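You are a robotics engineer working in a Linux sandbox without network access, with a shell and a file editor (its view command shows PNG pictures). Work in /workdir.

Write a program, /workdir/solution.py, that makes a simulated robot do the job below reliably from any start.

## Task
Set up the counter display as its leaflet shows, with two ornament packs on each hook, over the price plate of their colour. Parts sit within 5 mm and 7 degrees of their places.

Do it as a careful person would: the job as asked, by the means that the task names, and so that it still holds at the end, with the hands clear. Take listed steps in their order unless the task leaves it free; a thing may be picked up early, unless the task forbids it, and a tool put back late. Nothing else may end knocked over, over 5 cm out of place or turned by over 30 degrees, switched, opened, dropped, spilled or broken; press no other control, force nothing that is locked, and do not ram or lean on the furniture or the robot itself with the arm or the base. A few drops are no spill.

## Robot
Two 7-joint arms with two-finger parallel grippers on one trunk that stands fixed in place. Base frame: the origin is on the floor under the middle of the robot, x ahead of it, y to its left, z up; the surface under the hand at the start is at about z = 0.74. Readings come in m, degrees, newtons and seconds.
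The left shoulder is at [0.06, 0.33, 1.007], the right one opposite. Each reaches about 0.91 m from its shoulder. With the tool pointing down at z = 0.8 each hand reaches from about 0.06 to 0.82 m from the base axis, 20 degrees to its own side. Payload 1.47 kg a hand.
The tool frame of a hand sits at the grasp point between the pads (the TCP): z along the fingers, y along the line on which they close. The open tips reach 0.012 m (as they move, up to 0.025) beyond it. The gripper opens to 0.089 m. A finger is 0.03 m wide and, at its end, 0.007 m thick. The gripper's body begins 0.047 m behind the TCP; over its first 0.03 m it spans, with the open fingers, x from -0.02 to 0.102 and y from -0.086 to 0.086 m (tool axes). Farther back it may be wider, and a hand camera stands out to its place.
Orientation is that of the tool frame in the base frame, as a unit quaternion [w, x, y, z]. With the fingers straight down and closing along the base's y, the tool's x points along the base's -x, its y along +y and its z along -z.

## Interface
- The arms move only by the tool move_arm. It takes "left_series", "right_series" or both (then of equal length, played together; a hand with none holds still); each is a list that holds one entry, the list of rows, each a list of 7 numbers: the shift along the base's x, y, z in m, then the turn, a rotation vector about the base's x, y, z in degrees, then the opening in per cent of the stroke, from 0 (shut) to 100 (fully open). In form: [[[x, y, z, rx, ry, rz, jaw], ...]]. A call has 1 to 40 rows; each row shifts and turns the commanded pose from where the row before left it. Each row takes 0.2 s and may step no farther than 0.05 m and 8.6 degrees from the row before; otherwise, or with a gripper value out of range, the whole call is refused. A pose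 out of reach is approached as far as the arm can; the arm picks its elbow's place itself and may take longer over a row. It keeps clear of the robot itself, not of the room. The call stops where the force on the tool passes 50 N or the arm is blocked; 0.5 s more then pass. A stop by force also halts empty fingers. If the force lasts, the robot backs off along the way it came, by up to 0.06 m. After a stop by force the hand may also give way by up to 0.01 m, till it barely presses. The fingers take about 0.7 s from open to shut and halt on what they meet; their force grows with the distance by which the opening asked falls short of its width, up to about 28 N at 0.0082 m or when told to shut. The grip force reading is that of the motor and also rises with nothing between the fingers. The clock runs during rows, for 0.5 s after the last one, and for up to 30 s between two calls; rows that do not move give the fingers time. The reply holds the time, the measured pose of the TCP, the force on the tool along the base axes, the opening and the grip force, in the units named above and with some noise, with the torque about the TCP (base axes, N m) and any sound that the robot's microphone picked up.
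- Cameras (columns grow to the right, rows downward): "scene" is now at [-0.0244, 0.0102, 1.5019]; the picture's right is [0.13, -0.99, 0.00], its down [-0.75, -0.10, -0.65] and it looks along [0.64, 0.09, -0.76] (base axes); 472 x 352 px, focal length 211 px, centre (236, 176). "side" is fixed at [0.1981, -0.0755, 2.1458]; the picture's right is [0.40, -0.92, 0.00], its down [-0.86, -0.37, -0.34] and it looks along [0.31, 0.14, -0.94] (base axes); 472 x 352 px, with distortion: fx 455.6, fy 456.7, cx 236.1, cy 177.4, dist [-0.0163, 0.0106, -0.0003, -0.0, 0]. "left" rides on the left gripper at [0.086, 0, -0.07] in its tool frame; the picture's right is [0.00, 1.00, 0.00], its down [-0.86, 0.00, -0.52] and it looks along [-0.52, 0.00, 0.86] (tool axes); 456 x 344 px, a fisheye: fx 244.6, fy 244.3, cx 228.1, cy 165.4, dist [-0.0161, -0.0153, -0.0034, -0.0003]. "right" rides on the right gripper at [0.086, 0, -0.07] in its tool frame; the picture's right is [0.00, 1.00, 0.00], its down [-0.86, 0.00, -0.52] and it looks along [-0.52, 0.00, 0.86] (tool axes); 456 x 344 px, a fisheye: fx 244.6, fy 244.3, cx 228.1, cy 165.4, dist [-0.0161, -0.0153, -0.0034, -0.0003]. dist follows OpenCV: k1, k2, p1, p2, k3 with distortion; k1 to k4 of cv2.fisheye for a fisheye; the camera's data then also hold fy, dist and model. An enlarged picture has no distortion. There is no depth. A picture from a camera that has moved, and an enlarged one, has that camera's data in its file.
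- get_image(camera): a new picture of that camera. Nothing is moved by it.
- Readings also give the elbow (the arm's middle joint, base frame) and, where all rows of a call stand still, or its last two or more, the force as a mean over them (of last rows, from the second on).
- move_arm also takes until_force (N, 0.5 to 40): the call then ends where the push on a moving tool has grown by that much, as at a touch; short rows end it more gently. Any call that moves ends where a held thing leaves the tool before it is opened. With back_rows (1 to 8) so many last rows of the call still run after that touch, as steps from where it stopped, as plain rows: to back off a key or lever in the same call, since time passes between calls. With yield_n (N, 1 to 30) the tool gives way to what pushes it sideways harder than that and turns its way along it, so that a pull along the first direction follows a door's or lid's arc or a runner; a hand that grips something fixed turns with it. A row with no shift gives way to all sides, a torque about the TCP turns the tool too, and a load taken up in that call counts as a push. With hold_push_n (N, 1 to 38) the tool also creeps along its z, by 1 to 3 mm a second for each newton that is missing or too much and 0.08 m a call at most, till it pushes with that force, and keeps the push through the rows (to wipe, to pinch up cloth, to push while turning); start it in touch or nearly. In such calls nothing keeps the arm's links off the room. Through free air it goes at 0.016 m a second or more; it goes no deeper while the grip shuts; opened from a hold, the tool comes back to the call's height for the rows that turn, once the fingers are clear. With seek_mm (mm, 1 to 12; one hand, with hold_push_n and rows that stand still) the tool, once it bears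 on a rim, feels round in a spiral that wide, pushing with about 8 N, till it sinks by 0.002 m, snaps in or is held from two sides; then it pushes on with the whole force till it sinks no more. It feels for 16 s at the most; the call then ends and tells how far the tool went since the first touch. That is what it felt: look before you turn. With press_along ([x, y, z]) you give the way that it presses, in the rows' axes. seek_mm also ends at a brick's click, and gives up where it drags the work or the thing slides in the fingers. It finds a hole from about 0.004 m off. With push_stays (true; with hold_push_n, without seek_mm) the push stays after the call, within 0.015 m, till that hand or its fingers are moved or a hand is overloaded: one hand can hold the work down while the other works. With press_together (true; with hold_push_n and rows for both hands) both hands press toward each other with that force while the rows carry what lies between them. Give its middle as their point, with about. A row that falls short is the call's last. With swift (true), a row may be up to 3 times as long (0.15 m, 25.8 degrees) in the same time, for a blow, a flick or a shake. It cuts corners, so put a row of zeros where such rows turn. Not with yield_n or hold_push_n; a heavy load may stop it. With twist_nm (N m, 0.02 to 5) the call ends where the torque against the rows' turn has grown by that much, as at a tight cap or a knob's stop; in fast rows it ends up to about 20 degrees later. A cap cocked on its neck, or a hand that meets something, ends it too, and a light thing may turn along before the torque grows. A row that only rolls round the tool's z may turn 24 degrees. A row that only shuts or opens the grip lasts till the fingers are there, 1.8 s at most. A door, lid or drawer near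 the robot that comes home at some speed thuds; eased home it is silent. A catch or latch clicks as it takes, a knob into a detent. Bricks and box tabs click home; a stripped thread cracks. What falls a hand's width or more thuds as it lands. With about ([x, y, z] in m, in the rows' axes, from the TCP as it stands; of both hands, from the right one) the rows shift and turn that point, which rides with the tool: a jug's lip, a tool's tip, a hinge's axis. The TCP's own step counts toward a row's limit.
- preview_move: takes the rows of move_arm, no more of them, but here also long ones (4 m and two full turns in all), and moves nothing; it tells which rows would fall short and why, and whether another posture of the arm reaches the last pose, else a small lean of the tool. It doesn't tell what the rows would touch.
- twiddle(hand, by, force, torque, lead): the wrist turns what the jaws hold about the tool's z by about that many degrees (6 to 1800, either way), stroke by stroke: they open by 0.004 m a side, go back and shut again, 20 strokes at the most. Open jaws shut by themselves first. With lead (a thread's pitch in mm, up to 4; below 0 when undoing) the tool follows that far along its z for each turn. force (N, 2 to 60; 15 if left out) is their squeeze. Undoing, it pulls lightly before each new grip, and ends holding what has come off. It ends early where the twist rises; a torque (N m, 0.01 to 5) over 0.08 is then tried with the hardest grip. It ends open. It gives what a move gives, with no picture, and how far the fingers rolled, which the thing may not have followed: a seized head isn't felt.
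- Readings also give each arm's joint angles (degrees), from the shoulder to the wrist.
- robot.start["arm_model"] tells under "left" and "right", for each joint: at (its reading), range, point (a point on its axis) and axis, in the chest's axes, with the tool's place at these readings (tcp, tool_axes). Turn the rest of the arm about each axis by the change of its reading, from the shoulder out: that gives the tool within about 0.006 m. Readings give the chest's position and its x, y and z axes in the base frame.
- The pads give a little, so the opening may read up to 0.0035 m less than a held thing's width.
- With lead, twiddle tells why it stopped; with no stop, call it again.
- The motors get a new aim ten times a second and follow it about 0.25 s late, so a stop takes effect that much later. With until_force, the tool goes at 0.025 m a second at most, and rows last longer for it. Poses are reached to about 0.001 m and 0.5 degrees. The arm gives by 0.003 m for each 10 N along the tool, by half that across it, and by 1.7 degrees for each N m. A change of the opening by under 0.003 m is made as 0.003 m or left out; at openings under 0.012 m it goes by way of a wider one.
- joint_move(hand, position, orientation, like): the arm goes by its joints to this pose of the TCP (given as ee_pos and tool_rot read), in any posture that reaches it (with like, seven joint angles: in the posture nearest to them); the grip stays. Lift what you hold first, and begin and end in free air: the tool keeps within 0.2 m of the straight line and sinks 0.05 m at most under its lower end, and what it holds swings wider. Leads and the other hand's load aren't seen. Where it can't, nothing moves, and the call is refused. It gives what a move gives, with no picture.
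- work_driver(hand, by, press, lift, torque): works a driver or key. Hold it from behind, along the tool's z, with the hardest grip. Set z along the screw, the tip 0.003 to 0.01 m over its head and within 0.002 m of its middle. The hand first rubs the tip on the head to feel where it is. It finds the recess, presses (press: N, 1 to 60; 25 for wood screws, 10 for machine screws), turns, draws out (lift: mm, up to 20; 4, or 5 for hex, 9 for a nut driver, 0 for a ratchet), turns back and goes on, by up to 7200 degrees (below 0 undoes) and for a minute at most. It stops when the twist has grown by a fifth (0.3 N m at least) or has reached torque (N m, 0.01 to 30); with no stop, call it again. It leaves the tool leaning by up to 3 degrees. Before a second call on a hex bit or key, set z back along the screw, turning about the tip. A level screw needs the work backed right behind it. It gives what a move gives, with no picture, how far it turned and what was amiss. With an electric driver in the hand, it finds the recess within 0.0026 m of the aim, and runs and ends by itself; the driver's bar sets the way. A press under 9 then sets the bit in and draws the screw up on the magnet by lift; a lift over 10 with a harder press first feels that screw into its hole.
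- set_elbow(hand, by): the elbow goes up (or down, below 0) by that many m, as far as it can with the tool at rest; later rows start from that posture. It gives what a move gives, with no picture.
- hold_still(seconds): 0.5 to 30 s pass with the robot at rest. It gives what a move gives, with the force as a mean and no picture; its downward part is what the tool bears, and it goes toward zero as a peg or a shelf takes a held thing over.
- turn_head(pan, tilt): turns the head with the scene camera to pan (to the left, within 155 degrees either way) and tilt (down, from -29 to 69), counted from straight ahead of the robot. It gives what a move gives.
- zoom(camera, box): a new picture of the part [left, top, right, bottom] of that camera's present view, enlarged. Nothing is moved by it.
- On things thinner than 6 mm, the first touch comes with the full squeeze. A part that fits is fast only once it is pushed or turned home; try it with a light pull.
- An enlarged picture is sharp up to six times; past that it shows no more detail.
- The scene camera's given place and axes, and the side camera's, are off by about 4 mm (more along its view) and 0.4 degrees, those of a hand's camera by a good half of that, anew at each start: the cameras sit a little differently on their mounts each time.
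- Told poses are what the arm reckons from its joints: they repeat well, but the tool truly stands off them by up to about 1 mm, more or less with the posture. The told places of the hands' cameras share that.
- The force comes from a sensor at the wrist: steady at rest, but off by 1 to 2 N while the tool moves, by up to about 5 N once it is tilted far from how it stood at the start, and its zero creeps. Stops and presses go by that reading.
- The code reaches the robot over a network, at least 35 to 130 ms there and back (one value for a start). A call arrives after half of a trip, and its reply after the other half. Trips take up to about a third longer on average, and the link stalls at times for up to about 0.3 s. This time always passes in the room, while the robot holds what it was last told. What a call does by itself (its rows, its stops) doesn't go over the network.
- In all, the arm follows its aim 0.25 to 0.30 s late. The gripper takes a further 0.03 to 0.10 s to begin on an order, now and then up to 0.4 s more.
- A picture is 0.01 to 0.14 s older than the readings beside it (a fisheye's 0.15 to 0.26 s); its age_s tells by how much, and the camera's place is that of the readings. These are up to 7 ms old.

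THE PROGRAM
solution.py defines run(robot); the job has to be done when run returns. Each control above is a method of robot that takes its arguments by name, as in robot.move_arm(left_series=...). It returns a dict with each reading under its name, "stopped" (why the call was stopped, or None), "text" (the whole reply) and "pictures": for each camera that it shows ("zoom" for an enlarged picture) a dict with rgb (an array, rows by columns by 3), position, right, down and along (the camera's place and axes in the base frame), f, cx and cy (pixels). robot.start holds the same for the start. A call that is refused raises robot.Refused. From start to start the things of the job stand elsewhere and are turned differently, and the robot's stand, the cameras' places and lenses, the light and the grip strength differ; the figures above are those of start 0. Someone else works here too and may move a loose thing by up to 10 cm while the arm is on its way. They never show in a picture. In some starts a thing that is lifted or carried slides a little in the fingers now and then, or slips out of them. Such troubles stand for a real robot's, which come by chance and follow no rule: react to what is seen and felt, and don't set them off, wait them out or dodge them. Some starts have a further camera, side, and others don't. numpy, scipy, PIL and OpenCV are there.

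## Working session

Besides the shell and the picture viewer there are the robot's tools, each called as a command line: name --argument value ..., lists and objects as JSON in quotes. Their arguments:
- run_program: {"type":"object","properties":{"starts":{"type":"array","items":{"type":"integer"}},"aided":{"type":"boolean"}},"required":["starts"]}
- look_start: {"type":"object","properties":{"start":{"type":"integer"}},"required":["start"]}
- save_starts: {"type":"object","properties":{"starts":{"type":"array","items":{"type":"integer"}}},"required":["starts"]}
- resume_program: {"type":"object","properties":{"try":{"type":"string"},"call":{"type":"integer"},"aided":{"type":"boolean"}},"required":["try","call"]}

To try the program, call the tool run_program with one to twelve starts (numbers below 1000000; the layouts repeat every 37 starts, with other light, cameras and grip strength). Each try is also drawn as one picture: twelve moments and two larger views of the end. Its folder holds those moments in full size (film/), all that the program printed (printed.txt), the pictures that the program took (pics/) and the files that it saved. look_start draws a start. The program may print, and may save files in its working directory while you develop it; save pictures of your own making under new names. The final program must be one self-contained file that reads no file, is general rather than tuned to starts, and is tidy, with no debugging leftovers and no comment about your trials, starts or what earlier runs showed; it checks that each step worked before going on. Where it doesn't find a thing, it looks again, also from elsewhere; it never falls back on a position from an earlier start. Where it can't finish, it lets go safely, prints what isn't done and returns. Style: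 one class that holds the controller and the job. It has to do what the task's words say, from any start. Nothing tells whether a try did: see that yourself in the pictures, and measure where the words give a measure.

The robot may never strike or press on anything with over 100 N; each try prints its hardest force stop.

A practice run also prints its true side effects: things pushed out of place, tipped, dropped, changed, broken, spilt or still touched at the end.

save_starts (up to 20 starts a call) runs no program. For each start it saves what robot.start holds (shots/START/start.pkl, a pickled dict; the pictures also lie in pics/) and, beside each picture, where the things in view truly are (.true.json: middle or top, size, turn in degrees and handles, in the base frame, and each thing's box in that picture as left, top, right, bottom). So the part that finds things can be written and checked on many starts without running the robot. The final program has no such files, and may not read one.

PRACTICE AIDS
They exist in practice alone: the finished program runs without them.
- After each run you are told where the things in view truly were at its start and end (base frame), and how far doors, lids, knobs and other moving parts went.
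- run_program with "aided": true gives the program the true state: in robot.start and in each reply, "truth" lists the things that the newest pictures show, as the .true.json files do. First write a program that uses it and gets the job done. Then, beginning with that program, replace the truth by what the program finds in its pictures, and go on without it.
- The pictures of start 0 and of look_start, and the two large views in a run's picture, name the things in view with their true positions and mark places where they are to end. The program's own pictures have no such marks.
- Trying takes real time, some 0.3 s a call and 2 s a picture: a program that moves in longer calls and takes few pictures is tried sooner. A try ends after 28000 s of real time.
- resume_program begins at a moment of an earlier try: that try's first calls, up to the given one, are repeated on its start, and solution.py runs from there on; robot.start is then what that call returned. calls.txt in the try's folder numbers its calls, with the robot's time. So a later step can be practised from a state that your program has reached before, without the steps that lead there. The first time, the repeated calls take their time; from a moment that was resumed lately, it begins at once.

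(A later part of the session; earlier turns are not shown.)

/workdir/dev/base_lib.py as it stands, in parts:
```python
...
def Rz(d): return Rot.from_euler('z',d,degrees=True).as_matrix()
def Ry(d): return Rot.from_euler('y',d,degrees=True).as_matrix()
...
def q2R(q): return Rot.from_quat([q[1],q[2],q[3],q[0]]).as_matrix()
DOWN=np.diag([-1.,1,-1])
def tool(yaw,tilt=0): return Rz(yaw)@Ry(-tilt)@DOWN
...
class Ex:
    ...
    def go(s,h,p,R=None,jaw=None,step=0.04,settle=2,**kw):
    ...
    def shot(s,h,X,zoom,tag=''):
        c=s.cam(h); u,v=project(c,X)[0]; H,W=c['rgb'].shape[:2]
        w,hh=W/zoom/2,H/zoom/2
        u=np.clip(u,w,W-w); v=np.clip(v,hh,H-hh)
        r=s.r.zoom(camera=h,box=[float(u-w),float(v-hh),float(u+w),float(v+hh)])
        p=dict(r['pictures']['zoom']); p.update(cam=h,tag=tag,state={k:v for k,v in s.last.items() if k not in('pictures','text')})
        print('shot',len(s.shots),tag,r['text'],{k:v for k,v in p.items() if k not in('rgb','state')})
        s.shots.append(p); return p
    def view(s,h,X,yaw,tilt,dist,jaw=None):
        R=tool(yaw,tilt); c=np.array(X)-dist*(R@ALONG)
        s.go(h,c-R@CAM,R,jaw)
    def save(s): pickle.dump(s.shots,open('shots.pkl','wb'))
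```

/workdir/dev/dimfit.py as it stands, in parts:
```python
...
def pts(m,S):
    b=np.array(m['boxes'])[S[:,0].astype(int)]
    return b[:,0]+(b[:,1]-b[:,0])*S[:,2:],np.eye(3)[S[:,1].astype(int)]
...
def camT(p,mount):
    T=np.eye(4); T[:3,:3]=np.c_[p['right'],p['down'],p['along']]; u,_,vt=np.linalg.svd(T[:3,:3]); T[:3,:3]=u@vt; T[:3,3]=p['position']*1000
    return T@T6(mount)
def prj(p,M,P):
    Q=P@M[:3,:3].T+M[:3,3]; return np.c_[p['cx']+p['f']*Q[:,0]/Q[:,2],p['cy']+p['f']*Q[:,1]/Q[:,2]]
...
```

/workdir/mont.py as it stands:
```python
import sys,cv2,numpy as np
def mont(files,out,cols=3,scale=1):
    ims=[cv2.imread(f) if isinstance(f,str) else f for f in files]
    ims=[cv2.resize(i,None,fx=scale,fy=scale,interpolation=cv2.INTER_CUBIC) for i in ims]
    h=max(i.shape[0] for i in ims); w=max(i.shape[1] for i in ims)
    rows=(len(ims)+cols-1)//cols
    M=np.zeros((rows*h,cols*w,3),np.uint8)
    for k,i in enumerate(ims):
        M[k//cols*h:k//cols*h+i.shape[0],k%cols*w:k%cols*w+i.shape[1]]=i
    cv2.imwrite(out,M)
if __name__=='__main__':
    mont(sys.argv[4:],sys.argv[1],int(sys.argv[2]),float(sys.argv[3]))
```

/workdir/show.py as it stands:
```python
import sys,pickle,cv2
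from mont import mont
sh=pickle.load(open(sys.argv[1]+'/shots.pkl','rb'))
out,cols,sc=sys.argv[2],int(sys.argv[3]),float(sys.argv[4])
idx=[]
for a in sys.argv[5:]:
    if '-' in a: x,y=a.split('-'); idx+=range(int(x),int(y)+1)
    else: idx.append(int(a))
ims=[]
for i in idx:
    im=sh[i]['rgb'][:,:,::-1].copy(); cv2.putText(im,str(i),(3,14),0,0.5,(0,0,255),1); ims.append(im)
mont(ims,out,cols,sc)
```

View /workdir/v/a.png

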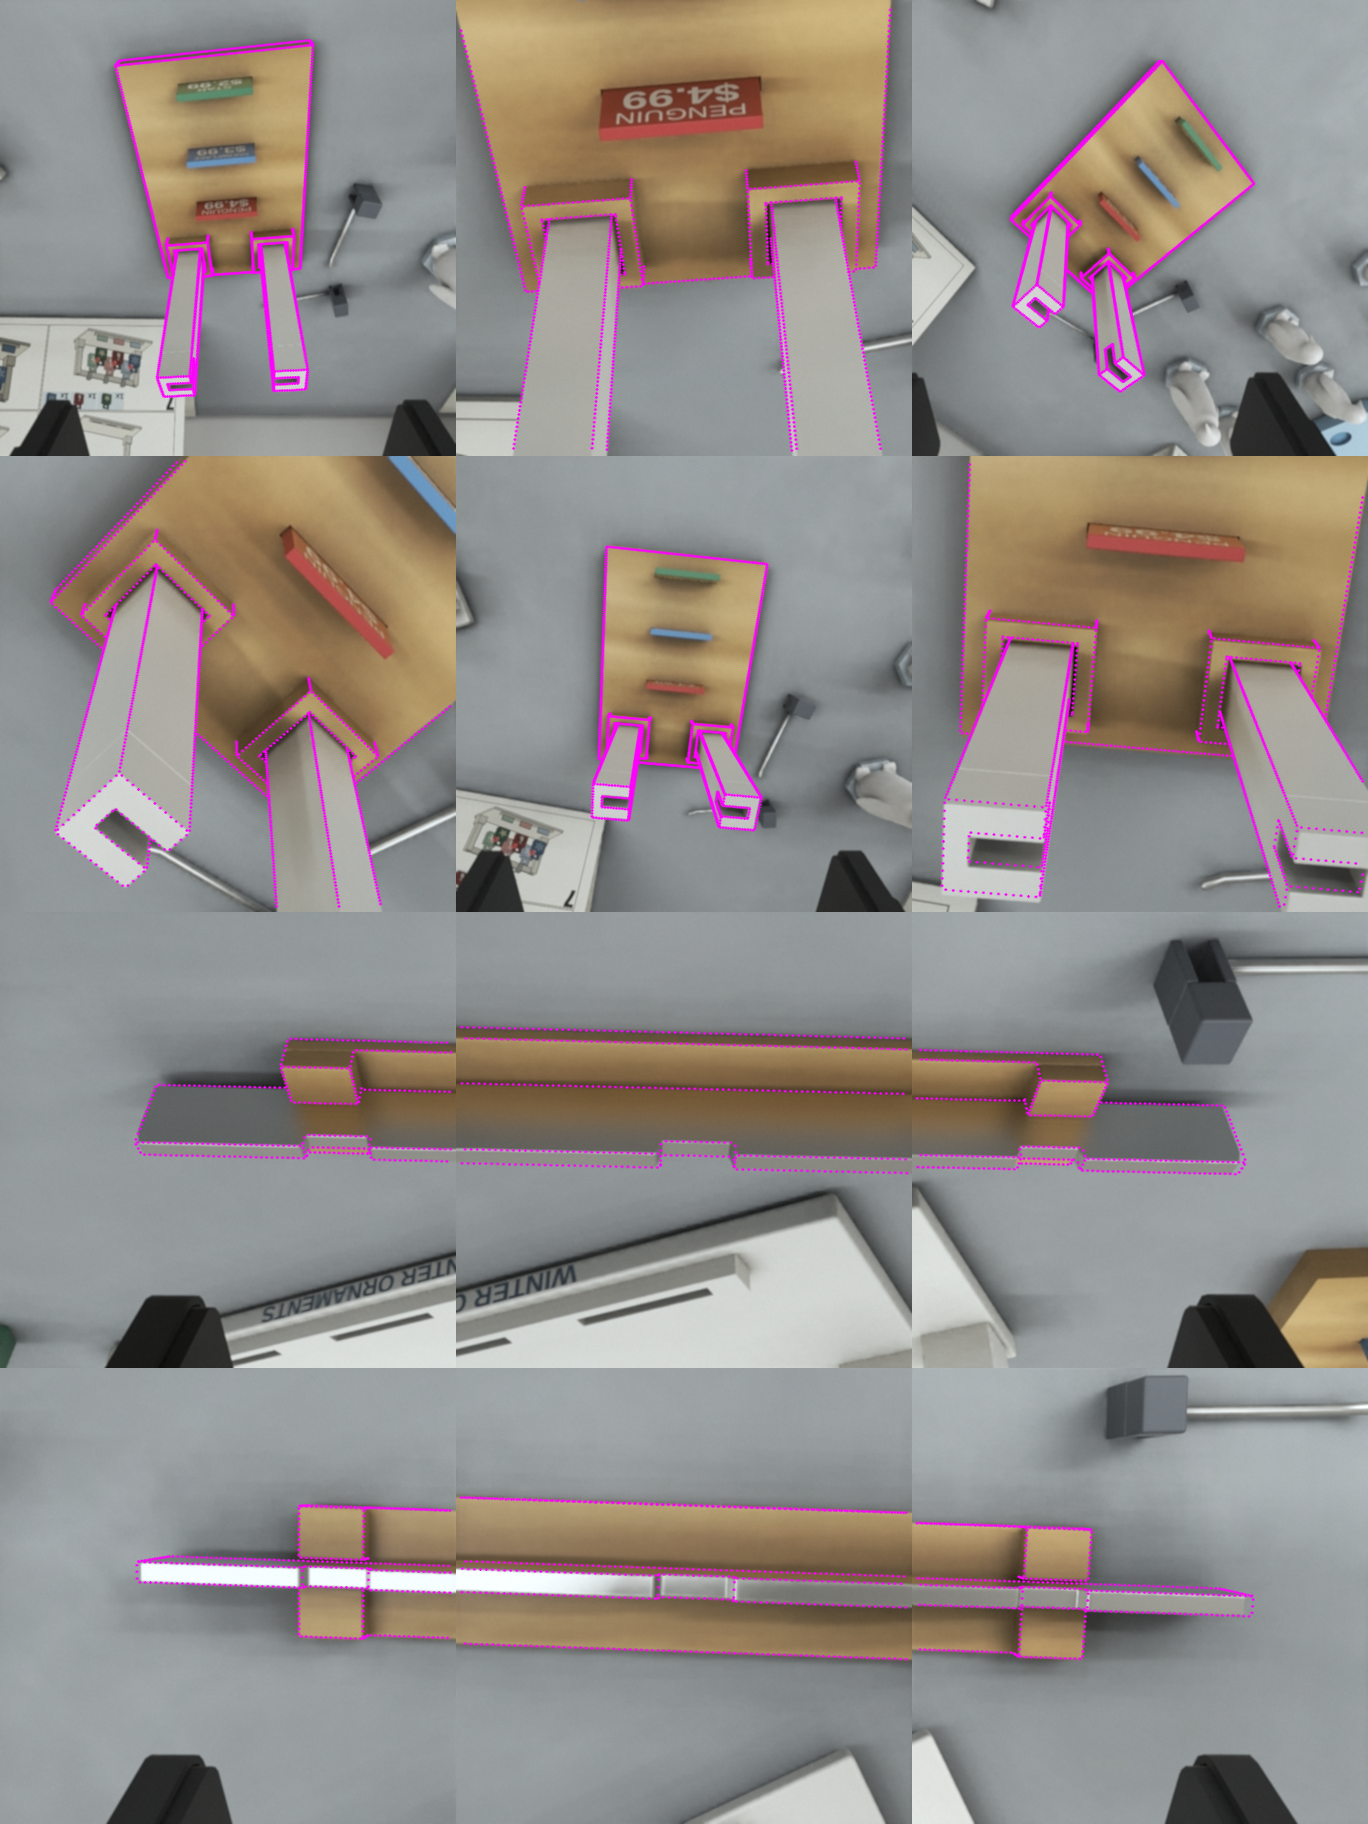

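View /workdir/v/b.png

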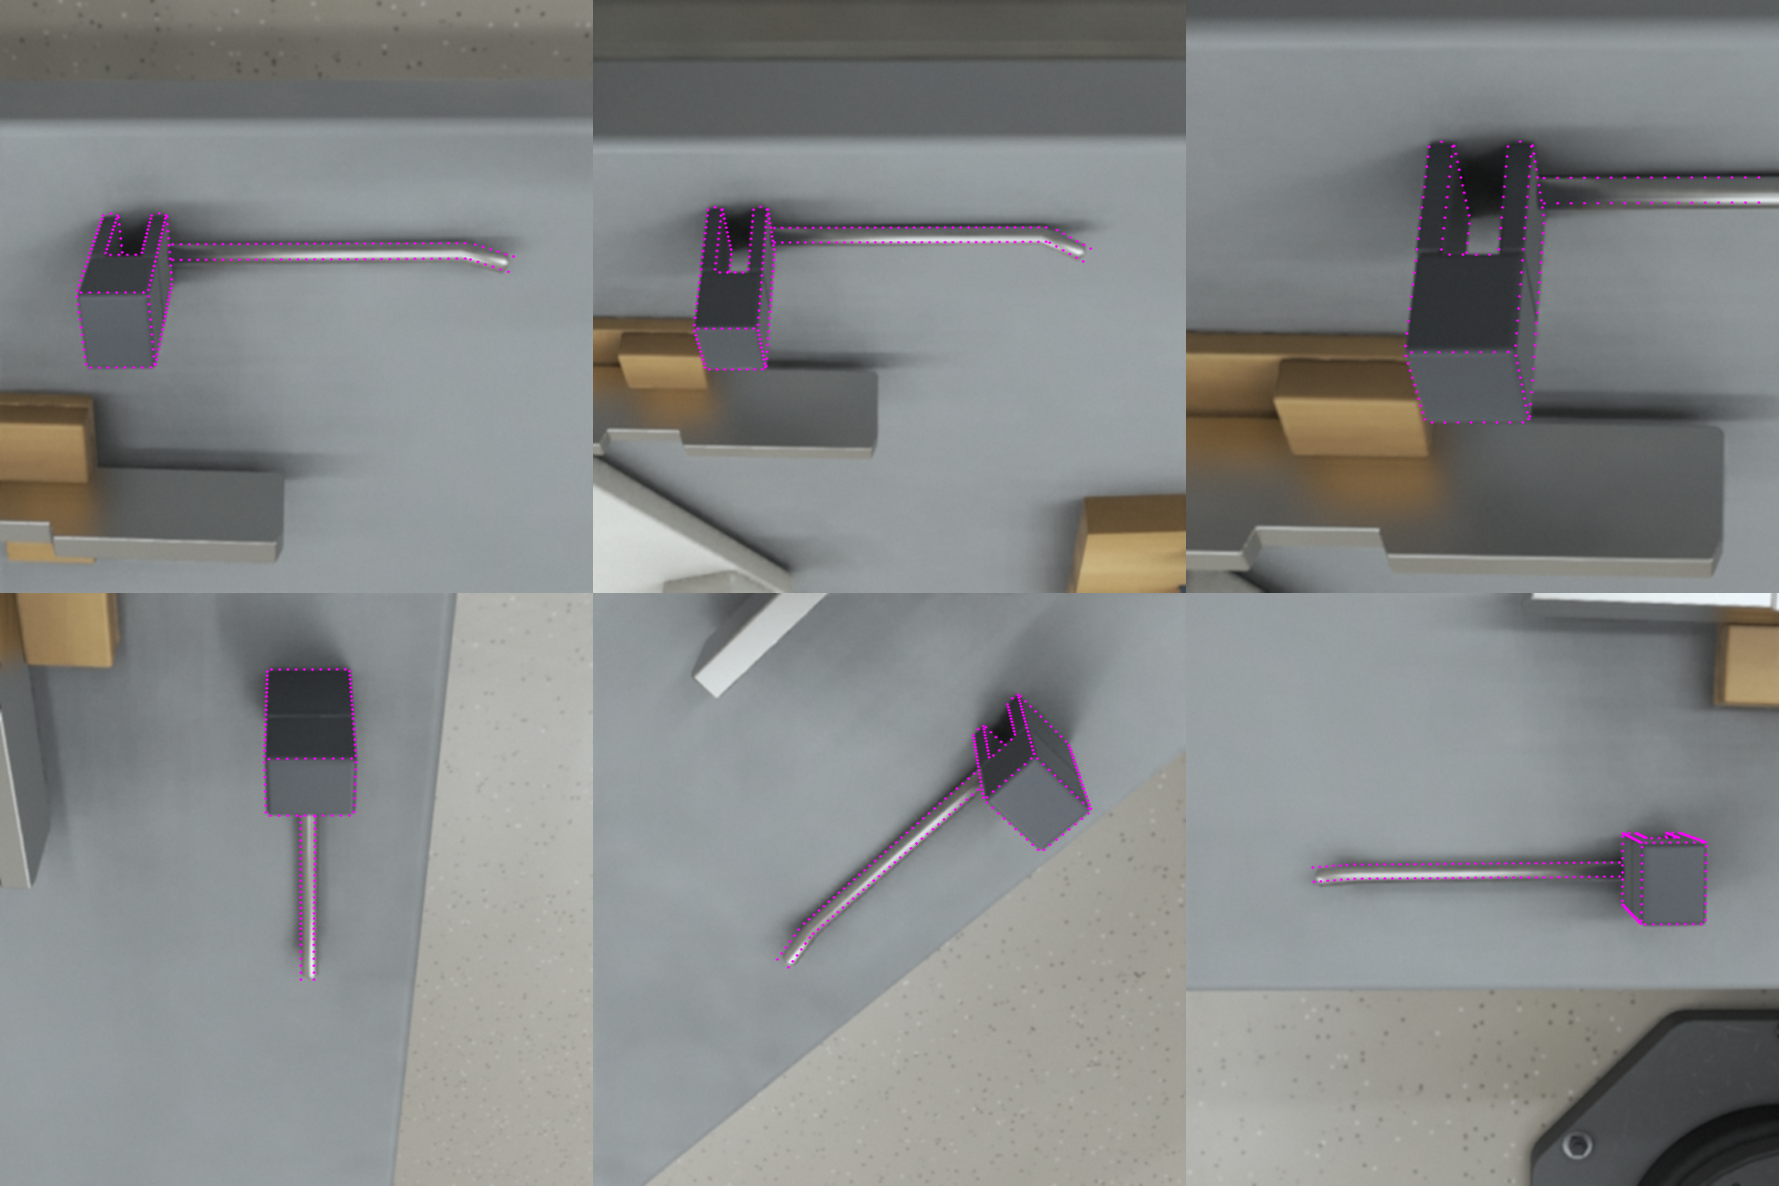

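```bash
cd /workdir; cat > dev/ex2.py <<'E'
def run(robot):
    e=Ex(robot)
    e.go('left',[0.35,0.35,1.05])
    # leaflet top view
    e.view('right',[0.80,-0.01,0.80],0,25,0.33)
    e.shot('right',[0.80,-0.01,0.795],4.5,'above')
    e.shot('right',[0.83,0.12,0.87],1.2,'leaflet')
    e.go('right',[0.35,-0.45,1.0],tool(0))
    e.shot('scene',[0.83,0.12,0.87],3.5,'leaflet')
    # gripper views: the left hand stands, the right camera looks level at it
    G=np.array([0.45,0.10,0.95])
    e.go('right',[0.45,-0.40,0.95],tool(90-180,0))
    e.go('right',[0.45,-0.40,0.95],Rz(90)@Ry(-50)@Rz(-180)@DOWN)
    e.go('right',[0.45,-0.30,1.02],Rz(90)@Ry(-110)@Rz(-180)@DOWN)
    for yaw,jaw in[(0,100),(90,100),(90,50),(90,5),(45,25)]:
        e.go('left',G,tool(yaw),jaw,settle=5)
        if 1:
            p=e.shot('right',G+[0,0,0.09],2.0,'grip'); 
        if yaw==0: e.shot('right',G+[0,0,0.2],1.0,'grip')
        e.shot('right',G+[0,0,0.02],4.5,'grip')
    e.go('left',[0.45,0.3,1.0],tool(26),45)
    e.go('right',[0.40,-0.45,1.02])
    # lift the base by its left socket
    S=np.array([0.6286,0.1944,0.786])
    e.go('left',S+[0,0,0.08],tool(25.7),55)
    e.go('left',S+[0,0,-0.006],step=0.02)
    e.go('left',S+[0,0,-0.006],jaw=0,settle=5)
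    print(e.last['text'])
    for dz in(0.003,0.01,0.03,0.06):
        e.go('left',S+[0,0,-0.006+dz],step=0.005,settle=4)
        print(e.last['left_contact_force'],e.last['left_ft_torque'],[ (t['centre'],t['yaw'],t['tilt']) for t in e.last.get('truth',[]) if t['name']=='display base'])
    e.shot('scene',[0.648,0.062,0.8],4,'lift')
    print(e.r.get_image(camera='side').get('truth'))
    e.go('left',S+[0,0,-0.006+0.06]+np.array([-0.07,0,0]),step=0.01)
    e.go('left',S+[0,0,-0.006]+np.array([-0.07,0,0]),step=0.005,until_force=8)
    e.go('left',e.cmd['left'][0],jaw=60,settle=5)
    e.go('left',e.cmd['left'][0]+[0,0,0.1])
    e.save()
E
cat dev/base_lib.py dev/ex2.py > solution.py
```

```text
(no output)
```

run_program --starts '[0]' --aided true

```text
start 0: the program ran to its end; ended at 62 s after 40 calls; force stops 0; side effects: none; picture: runs/006_start0/film.png
truly, at the start (base frame, m): display base middle [0.648, 0.062, 0.763], turned -64.0 degrees; slotted upright middle [0.705, 0.427, 0.82], turned -85.0 degrees; slotted upright middle [0.71, 0.357, 0.82], turned 95.0 degrees; notched crossbar middle [0.48, 0.122, 0.755], turned -92.0 degrees; bar hook middle [0.695, 0.489, 0.755], turned 80.0 degrees; snowflake ornament pack middle [0.827, -0.113, 0.778], turned 155.0 degrees; snowflake ornament pack middle [0.451, -0.103, 0.778], turned 127.0 degrees; price plate middle [0.623, 0.385, 0.76], turned -85.0 degrees; bar hook middle [0.427, 0.26, 0.755], turned -179.0 degrees; penguin ornament pack middle [0.879, -0.194, 0.778], turned -78.0 degrees; penguin ornament pack middle [0.644, -0.236, 0.778], turned -140.0 degrees; price plate middle [0.663, 0.388, 0.76], turned -85.0 degrees; bar hook middle [0.772, 0.462, 0.755], turned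 14.0 degrees; star ornament pack middle [0.464, -0.192, 0.778], turned -77.0 degrees; star ornament pack middle [0.638, -0.159, 0.778], turned 75.0 degrees; price plate middle [0.583, 0.382, 0.76], turned -85.0 degrees
truly, at the end (base frame, m): display base middle [0.58, 0.062, 0.765], turned -63.0 degrees; slotted upright middle [0.705, 0.427, 0.82], turned -85.0 degrees; slotted upright middle [0.71, 0.357, 0.82], turned 95.0 degrees; notched crossbar middle [0.452, 0.113, 0.755], turned -87.0 degrees; bar hook middle [0.695, 0.489, 0.755], turned 80.0 degrees; snowflake ornament pack middle [0.827, -0.113, 0.778], turned 155.0 degrees; snowflake ornament pack middle [0.451, -0.103, 0.778], turned 127.0 degrees; price plate middle [0.623, 0.385, 0.76], turned -85.0 degrees; bar hook middle [0.427, 0.26, 0.755], turned -179.0 degrees; penguin ornament pack middle [0.879, -0.194, 0.778], turned -78.0 degrees; penguin ornament pack middle [0.644, -0.236, 0.778], turned -140.0 degrees; price plate middle [0.663, 0.388, 0.76], turned -85.0 degrees; bar hook middle [0.772, 0.462, 0.755], turned 14.0 degrees; star ornament pack middle [0.464, -0.192, 0.778], turned -77.0 degrees; star ornament pack middle [0.638, -0.159, 0.778], turned 75.0 degrees; price plate middle [0.583, 0.382, 0.76], turned -85.0 degrees
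5.0, 24.7, 49.7, -156.1] [0.8, 0.6, -9.1] 0.03 28.1
time_s: 54.0
left_ee_pos: [0.5583, 0.1945, 0.8404]
left_tool_rot: [-0.002, -0.225, 0.974, -0.002]
left_contact_force: [0.8, 0.6, -9.1]
left_mean force: [1.04, 0.54, -9.03]
left_ft_torque: [0.42, 0.08, 0.3]
left_opening: 0.03
left_gripper_force: 28.1
left_joint angles: [58.5, 25.5, -46.9, 115.0, 24.7, 49.7, -156.1]
left_elbow: [0.176, 0.215, 1.2562]
right_ee_pos: [0.3992, -0.4494, 1.0208]
right_tool_rot: [0.579, -0.406, -0.405, -0.579]
right_contact_force: [-0.5, 0.3, 0.3]
right_mean force: [-0.47, 0.39, 0.23]
right_ft_torque: [-0.03, 0.06, -0.04]
right_opening: 0.0888
right_gripper_force: 0.0
right_joint angles: [-18.5, 42.2, -39.6, 105.5, 64.1, 153.7, -159.4]
right_elbow: [0.264, -0.4338, 1.1971]
left joints allow a turn about the tool's z of: [30.0, -360.0]
chest position: [0.0003, -0.0001, 1.007]
chest axes: [[1.0, 0.0, -0.0002], [0.0, 1.0, 0.0], [0.0002, 0.0, 1.0]]
head pan, tilt: [7.5, 49.5]
left go [0.5586 0.1944 0.78  ] err 0.0132 0.50 stopped in row 13 (left hand): the force on the tool changed by as much as was asked; the commanded pose now lies on the row's line, as far along as the tool got [53.9, 30.5, -41.3, 116.0, 29.5, 44.2, -158.8] [1.4, 0.7, -7.3] 0.0291 27.9
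time_s: 57.3
left_ee_pos: [0.5594, 0.1947, 0.7932]
left_tool_rot: [-0.003, -0.229, 0.973, -0.003]
left_contact_force: [1.4, 0.7, -7.3]
left_ft_torque: [0.7, 0.34, 0.29]
left_opening: 0.0291
left_gripper_force: 27.9
left_joint angles: [53.9, 30.5, -41.3, 116.0, 29.5, 44.2, -158.8]
left_elbow: [0.195, 0.203, 1.2399]
right_ee_pos: [0.3991, -0.4495, 1.0208]
right_tool_rot: [0.579, -0.406, -0.405, -0.579]
right_contact_force: [-0.5, 0.4, 0.3]
right_ft_torque: [-0.01, 0.05, -0.01]
right_opening: 0.0888
right_gripper_force: 0.0
right_joint angles: [-18.5, 42.2, -39.6, 105.5, 64.1, 153.7, -159.4]
right_elbow: [0.264, -0.4338, 1.1971]
left joints allow a turn about the tool's z of: [70.0, -360.0]
chest position: [0.0002, -0.0001, 1.007]
chest axes: [[1.0, 0.0, -0.0001], [0.0, 1.0, 0.0], [0.0001, 0.0, 1.0]]
head pan, tilt: [7.5, 49.5]
stopped in row 13 (left hand): the force on the tool changed by as much as was asked; the commanded pose now lies on the row's line, as far along as the tool got
left go [0.5594 0.1947 0.7932] err 0.0000 0.00 None [53.9, 30.4, -41.3, 116.0, 29.4, 44.2, -158.8] [-0.3, 0.2, 0.1] 0.0528 0.0
left go [0.5594 0.1947 0.8932] err 0.0018 0.89 None [60.2, 19.4, -49.0, 112.7, 17.8, 55.4, -151.6] [0.0, 0.1, -0.1] 0.0528 0.0
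```

```bash
cd /workdir; R=runs/006_start0; grep -E "^(left|right) go|^\[" $R/printed.txt | cut -c1-220; python3 show.py $R v/a.png 4 1 0-14
```

```text
left go [0.35 0.35 1.05] err 0.0009 0.00 None [50.4, -50.0, -35.6, 134.3, -26.4, 89.8, -154.1] [0.0, 0.1, 0.2] 0.0888 0.0
right go [ 0.6337 -0.01    0.9573] err 0.0001 0.37 None [32.7, 22.4, -0.6, 96.9, -19.4, 40.5, -135.4] [0.0, 0.1, 0.2] 0.0888 0.1
right go [ 0.35 -0.45  1.  ] err 0.0007 0.11 None [29.9, -44.8, -40.1, 139.3, -27.6, 79.3, -175.5] [0.1, 0.3, -0.1] 0.0888 0.2
right go [ 0.45 -0.4   0.95] err 0.0014 0.26 None [24.3, -15.9, -32.3, 133.7, -9.6, 59.9, -92.2] [0.0, 0.0, 0.0] 0.0888 0.0
right go [ 0.45 -0.4   0.95] err 0.0009 0.16 None [19.7, 10.8, -56.1, 119.4, 45.5, 93.1, -142.7] [-0.2, 0.2, 0.1] 0.0888 0.0
right go [ 0.45 -0.3   1.02] err 0.0013 0.13 None [2.5, 31.4, -38.9, 122.9, 79.8, 139.4, -152.6] [-0.5, 0.6, 0.2] 0.0888 0.0
left go [0.45 0.1  0.95] err 0.0005 0.00 None [70.9, -2.8, -39.9, 122.3, -2.0, 59.9, -147.8] [0.0, 0.0, -0.2] 0.0888 0.0
left go [0.45 0.1  0.95] err 0.0006 0.14 None [65.0, -2.4, -34.1, 122.2, -1.6, 60.0, -58.4] [0.3, 0.1, -0.3] 0.0888 0.0
left go [0.45 0.1  0.95] err 0.0006 0.14 None [65.0, -2.4, -34.1, 122.2, -1.6, 60.0, -58.4] [0.4, 0.2, -0.3] 0.0447 0.1
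left go [0.45 0.1  0.95] err 0.0006 0.14 None [65.0, -2.4, -34.1, 122.2, -1.6, 60.0, -58.4] [0.2, 0.1, -0.4] 0.0036 0.1
left go [0.45 0.1  0.95] err 0.0010 0.12 None [64.3, -2.5, -33.5, 122.2, -1.6, 59.9, -103.2] [0.1, 0.0, -0.4] 0.0216 0.0
left go [0.45 0.3  1.  ] err 0.0004 0.26 None [54.4, -23.3, -43.5, 127.7, -17.1, 70.5, -134.9] [0.2, 0.1, -0.1] 0.0396 0.0
right go [ 0.4  -0.45  1.02] err 0.0014 0.08 None [-18.5, 42.2, -39.7, 105.5, 64.1, 153.7, -159.4] [-0.4, 0.4, 0.1] 0.0888 0.1
left go [0.6286 0.1944 0.866 ] err 0.0003 0.24 None [47.5, 34.7, -42.0, 95.8, 26.0, 59.6, -156.9] [0.1, -0.2, -0.2] 0.0489 0.1
left go [0.6286 0.1944 0.78  ] err 0.0005 0.29 None [44.6, 42.3, -37.1, 98.5, 31.7, 50.1, -160.3] [0.0, 0.1, 0.2] 0.0489 0.2
left go [0.6286 0.1944 0.78  ] err 0.0007 0.24 None [44.6, 42.3, -37.1, 98.6, 31.7, 50.1, -160.4] [-1.0, 1.0, 0.0] 0.0288 27.7
left go [0.6286 0.1944 0.783 ] err 0.0028 0.37 None [44.6, 42.3, -37.1, 98.4, 31.5, 50.4, -160.3] [-0.4, -0.4, -7.6] 0.0288 27.8
[-0.4, -0.4, -7.6] [0.0, 0.06, -0.07] [([0.648, 0.062, 0.763], -64.0, 0)]
left go [0.6286 0.1944 0.79  ] err 0.0011 1.15 None [45.1, 41.8, -37.7, 97.7, 30.1, 51.7, -159.2] [0.2, -2.5, -9.8] 0.0288 27.8
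[0.2, -2.5, -9.8] [0.59, 0.1, -0.02] [([0.648, 0.061, 0.767], -64.0, 2)]
left go [0.6286 0.1944 0.81  ] err 0.0012 1.83 None [45.8, 39.9, -38.8, 97.3, 27.8, 53.9, -157.7] [-0.2, 1.5, -10.7] 0.0303 27.6
[-0.2, 1.5, -10.7] [0.94, 0.17, -0.03] [([0.648, 0.064, 0.778], -64.0, 6)]
left go [0.6286 0.1944 0.84  ] err 0.0008 1.37 None [47.1, 36.9, -41.1, 97.0, 27.7, 56.9, -158.0] [-0.6, 0.5, -9.9] 0.0315 27.7
[-0.6, 0.5, -9.9] [0.73, 0.33, -0.23] [([0.649, 0.066, 0.793], -64.0, 15)]
[{'name': 'display base', 'centre': [0.649, 0.066, 0.793], 'size': [0.29, 0.13, 0.046], 'yaw': -64.0, 'tilt': 15, 'foot_top_z': [0.738, 0.847]}, {'name': 'slotted upright', 'centre': [0.705, 0.427, 0.82], 'size': [0.02, 
left go [0.5586 0.1944 0.84  ] err 0.0005 2.09 None [58.5, 25.5, -46.9, 115.0, 24.7, 49.7, -156.1] [0.8, 0.6, -9.1] 0.03 28.1
left go [0.5586 0.1944 0.78  ] err 0.0132 0.50 stopped in row 13 (left hand): the force on the tool changed by as much as was asked; the commanded pose now lies on the row's line, as far along as the tool got [53.9, 30.5
left go [0.5594 0.1947 0.7932] err 0.0000 0.00 None [53.9, 30.4, -41.3, 116.0, 29.4, 44.2, -158.8] [-0.3, 0.2, 0.1] 0.0528 0.0
left go [0.5594 0.1947 0.8932] err 0.0018 0.89 None [60.2, 19.4, -49.0, 112.7, 17.8, 55.4, -151.6] [0.0, 0.1, -0.1] 0.0528 0.0
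```

View /workdir/v/a.png

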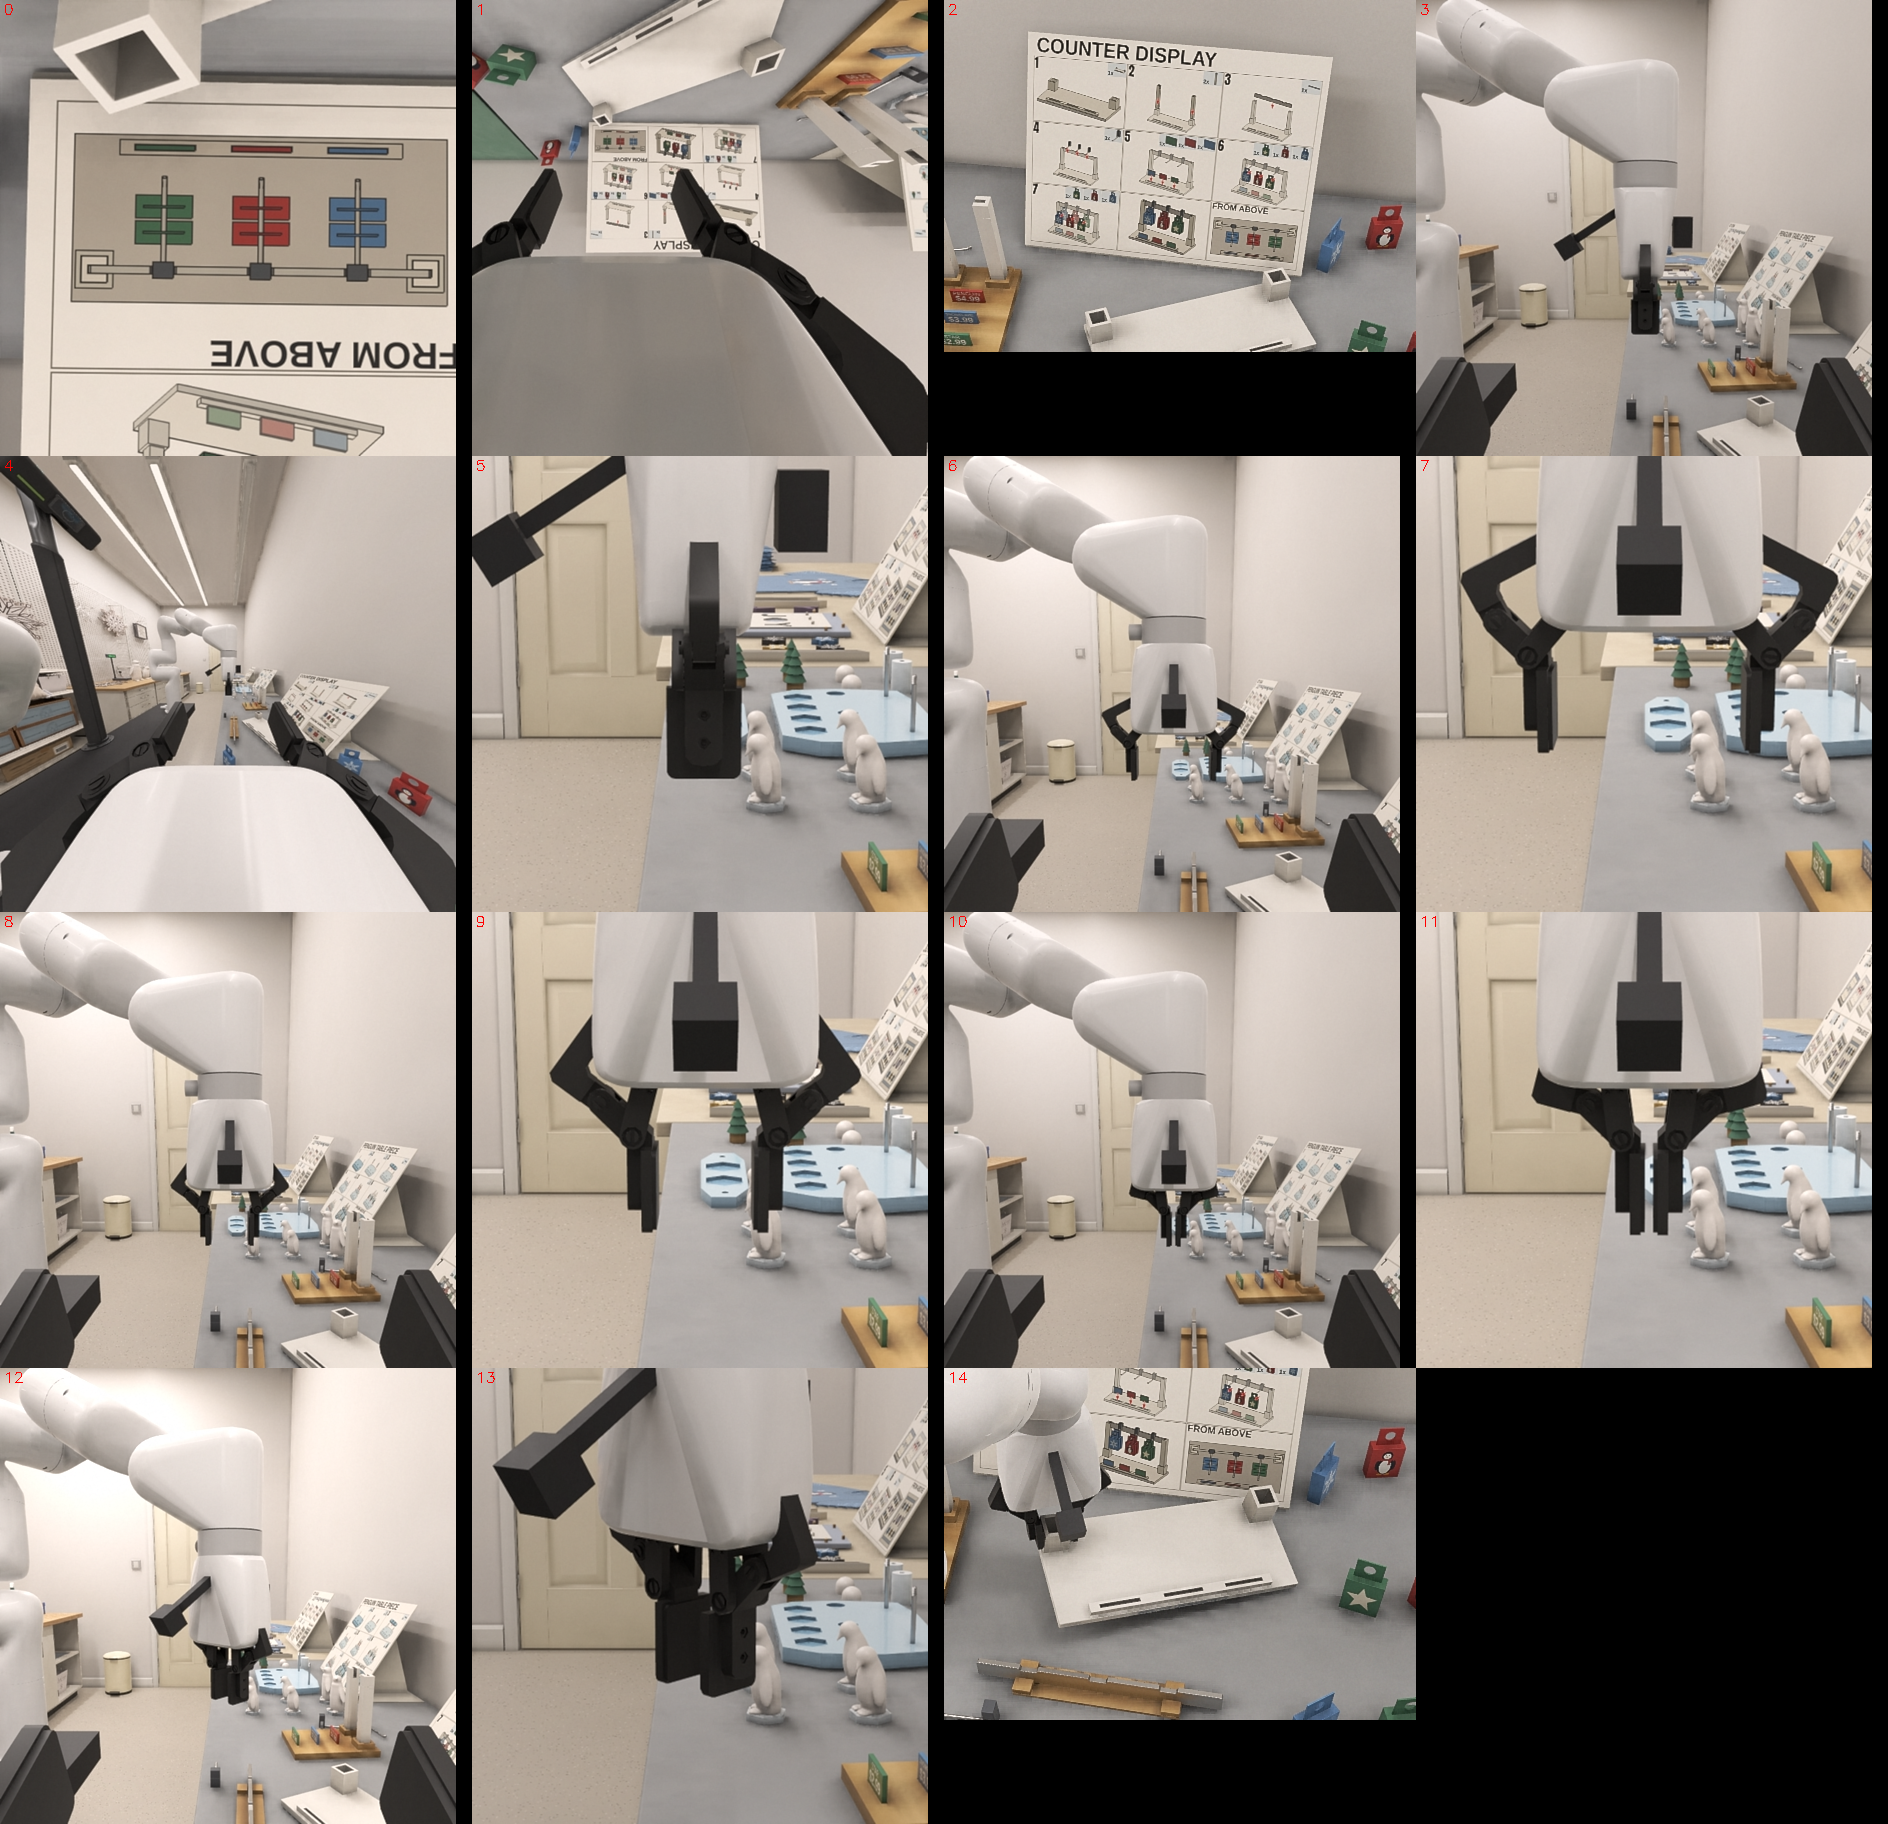

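```bash
cd /workdir/dev; cat > chk.py <<'E'
from dimfit import *
st=pickle.load(open('/workdir/shots/0/start.pkl','rb'))
def fk(m,q):
    R=np.eye(3);p=np.zeros(3); pts=[]
    for a,c,d in zip(m['axis'],m['point'],np.radians(np.array(q)-m['at'])):
        a=np.array(a)/np.linalg.norm(a);c=np.array(c); pts.append(R@c+p)
        E=Rot.from_rotvec(a*d).as_matrix(); p=p+R@(c-E@c); R=R@E
    return R@m['tcp']+p+[0,0,1.007],R@np.array(m['tool_axes']).T,np.array(pts)+[0,0,1.007]
sh=pickle.load(open('/workdir/runs/005_start0/shots.pkl','rb'))+pickle.load(open('/workdir/runs/006_start0/shots.pkl','rb'))
seen=set()
for s in sh:
    for h in('left','right'):
        q=tuple(s['state'][h+'_joint angles'])
        if q in seen: continue
        seen.add(q); p,R,P=fk(st['arm_model'][h],q)
        print(h,np.round((p-s['state'][h+'_ee_pos'])*1000,1),np.round(np.degrees(Rot.from_matrix(R.T@q2R(s['state'][h+'_tool_rot'])).magnitude()),2),np.round((P[3]-s['state'][h+'_elbow'])*1000))
for h in('left','right'):
    p,R,P=fk(st['arm_model'][h],[0]*7); print(np.round(p,4),np.round(R,3),np.round(P,4))
sh=pickle.load(open('/workdir/runs/006_start0/shots.pkl','rb'))
ims=[]
for i in(5,7,9,11,3,6):
    s=sh[i]; k=2; im=cv2.resize(s['rgb'][:,:,::-1].copy(),None,fx=k,fy=k,interpolation=cv2.INTER_CUBIC)
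    p=np.array(s['state']['left_ee_pos']);R=q2R(s['state']['left_tool_rot'])
    T=np.eye(4);T[:3,:3]=R;T[:3,3]=p*1000; M=np.linalg.inv(camT(s,np.array([-0.18,1.51,-0.58,-0.05,-0.06,-0.07])))@T
    ax=0 if i in(5,3) else 1; stp=10 if i in(5,7,9,11) else 50; n=12 if stp==10 else 8
    for a in range(-n,n+1):
        for b in range(-n-3,4):
            X=np.zeros((1,3));X[0,ax]=a*stp;X[0,2]=b*stp; u=prj(s,M,X)[0]*k
            cv2.circle(im,tuple(u.astype(int)),3 if(a%5==0 and b%5==0) else 1,(0,0,255) if a*b else (0,255,0),-1)
    ims.append(im)
mont(ims,'/workdir/v/a.png',3,0.72)
im=sh[0]['rgb'][:,:,::-1]; cv2.imwrite('/workdir/v/b.png',cv2.resize(im[100:330,50:456],None,fx=4,fy=4,interpolation=cv2.INTER_CUBIC))
E
python3 chk.py
```

```text
left [ 0.   0.7 -0. ] 0.07 [ 0. -0. -0.]
right [0.1 0.2 0. ] 0.08 [ 1. -0.  0.]
left [0.3 0.5 0.3] 0.17 [-0. -0.  0.]
left [-0.3 -0.6 -0.3] 0.06 [ 0. -0. -0.]
left [-0.  -0.  -0.1] 0.08 [-0. -1.  0.]
left [0.2 0.2 0.2] 0.1 [-0. -0. -0.]
left [-0.5  0.3 -0.6] 0.1 [ 0. -0. -0.]
left [0.4 0.2 0. ] 0.11 [-0. -0.  0.]
left [ 0.1 -0.3  0. ] 0.11 [ 0. -0.  1.]
left [-0.2 -0.5 -0.1] 0.08 [-0.  0.  0.]
left [0.1 0.1 0.3] 0.18 [-0.  1.  0.]
left [ 0.4 -0.7  0.1] 0.14 [-0.  0. -0.]
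left [0.2 0.4 0.2] 0.09 [ 0.  0. -0.]
left [-0.2  0.3  0.2] 0.07 [-1. -0.  0.]
left [ 0.2 -0.2  0. ] 0.08 [0. 0. 0.]
right [-0.   0.4  0.2] 0.03 [-1.  0. -0.]
right [0.1 0.3 0.2] 0.18 [-0.  0. -0.]
right [-0.2 -0.3 -0.3] 0.07 [ 0. -0.  0.]
left [0.2 0.3 0.2] 0.04 [ 0. -0.  0.]
right [0.4 0.3 0.3] 0.2 [-0. -0.  1.]
left [-0.2 -0.2 -0.1] 0.13 [1. 0. 0.]
right [0.1 0.1 0.4] 0.1 [-0.  0. -0.]
right [-0.  -0.1 -0.2] 0.09 [ 0. -0.  0.]
left [0.  0.4 0.3] 0.17 [ 0.  1. -0.]
right [ 0.1 -0.1  0.4] 0.14 [-1.  0.  0.]
left [-0.4  0.2 -0.5] 0.11 [-0.  0. -1.]
right [-0.2 -0.2  0.2] 0.11 [-1.  0.  0.]
left [0.2 0.1 0.3] 0.17 [-1. -0. -0.]
left [-0.2  0.5 -0. ] 0.13 [-0.  1. -0.]
right [ 0.1  0.  -0.2] 0.13 [ 0.  0. -0.]
[-0.041   0.33    1.8893] [[-1.  0.  0.]
 [-0. -1.  0.]
 [ 0.  0.  1.]] [[ 0.06    0.33    1.007 ]
 [ 0.06    0.33    1.007 ]
 [ 0.06    0.33    1.2999]
 [ 0.1125  0.33    1.3   ]
 [ 0.035   0.33    1.6425]
 [ 0.035   0.33    1.6425]
 [-0.041   0.33    1.7395]]
[-0.041  -0.33    1.8894] [[-1.  0. -0.]
 [-0. -1. -0.]
 [-0. -0.  1.]] [[ 0.06   -0.33    1.007 ]
 [ 0.06   -0.33    1.007 ]
 [ 0.06   -0.33    1.3   ]
 [ 0.1125 -0.33    1.3001]
 [ 0.035  -0.33    1.6427]
 [ 0.035  -0.33    1.6427]
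 [-0.041  -0.33    1.7396]]
```

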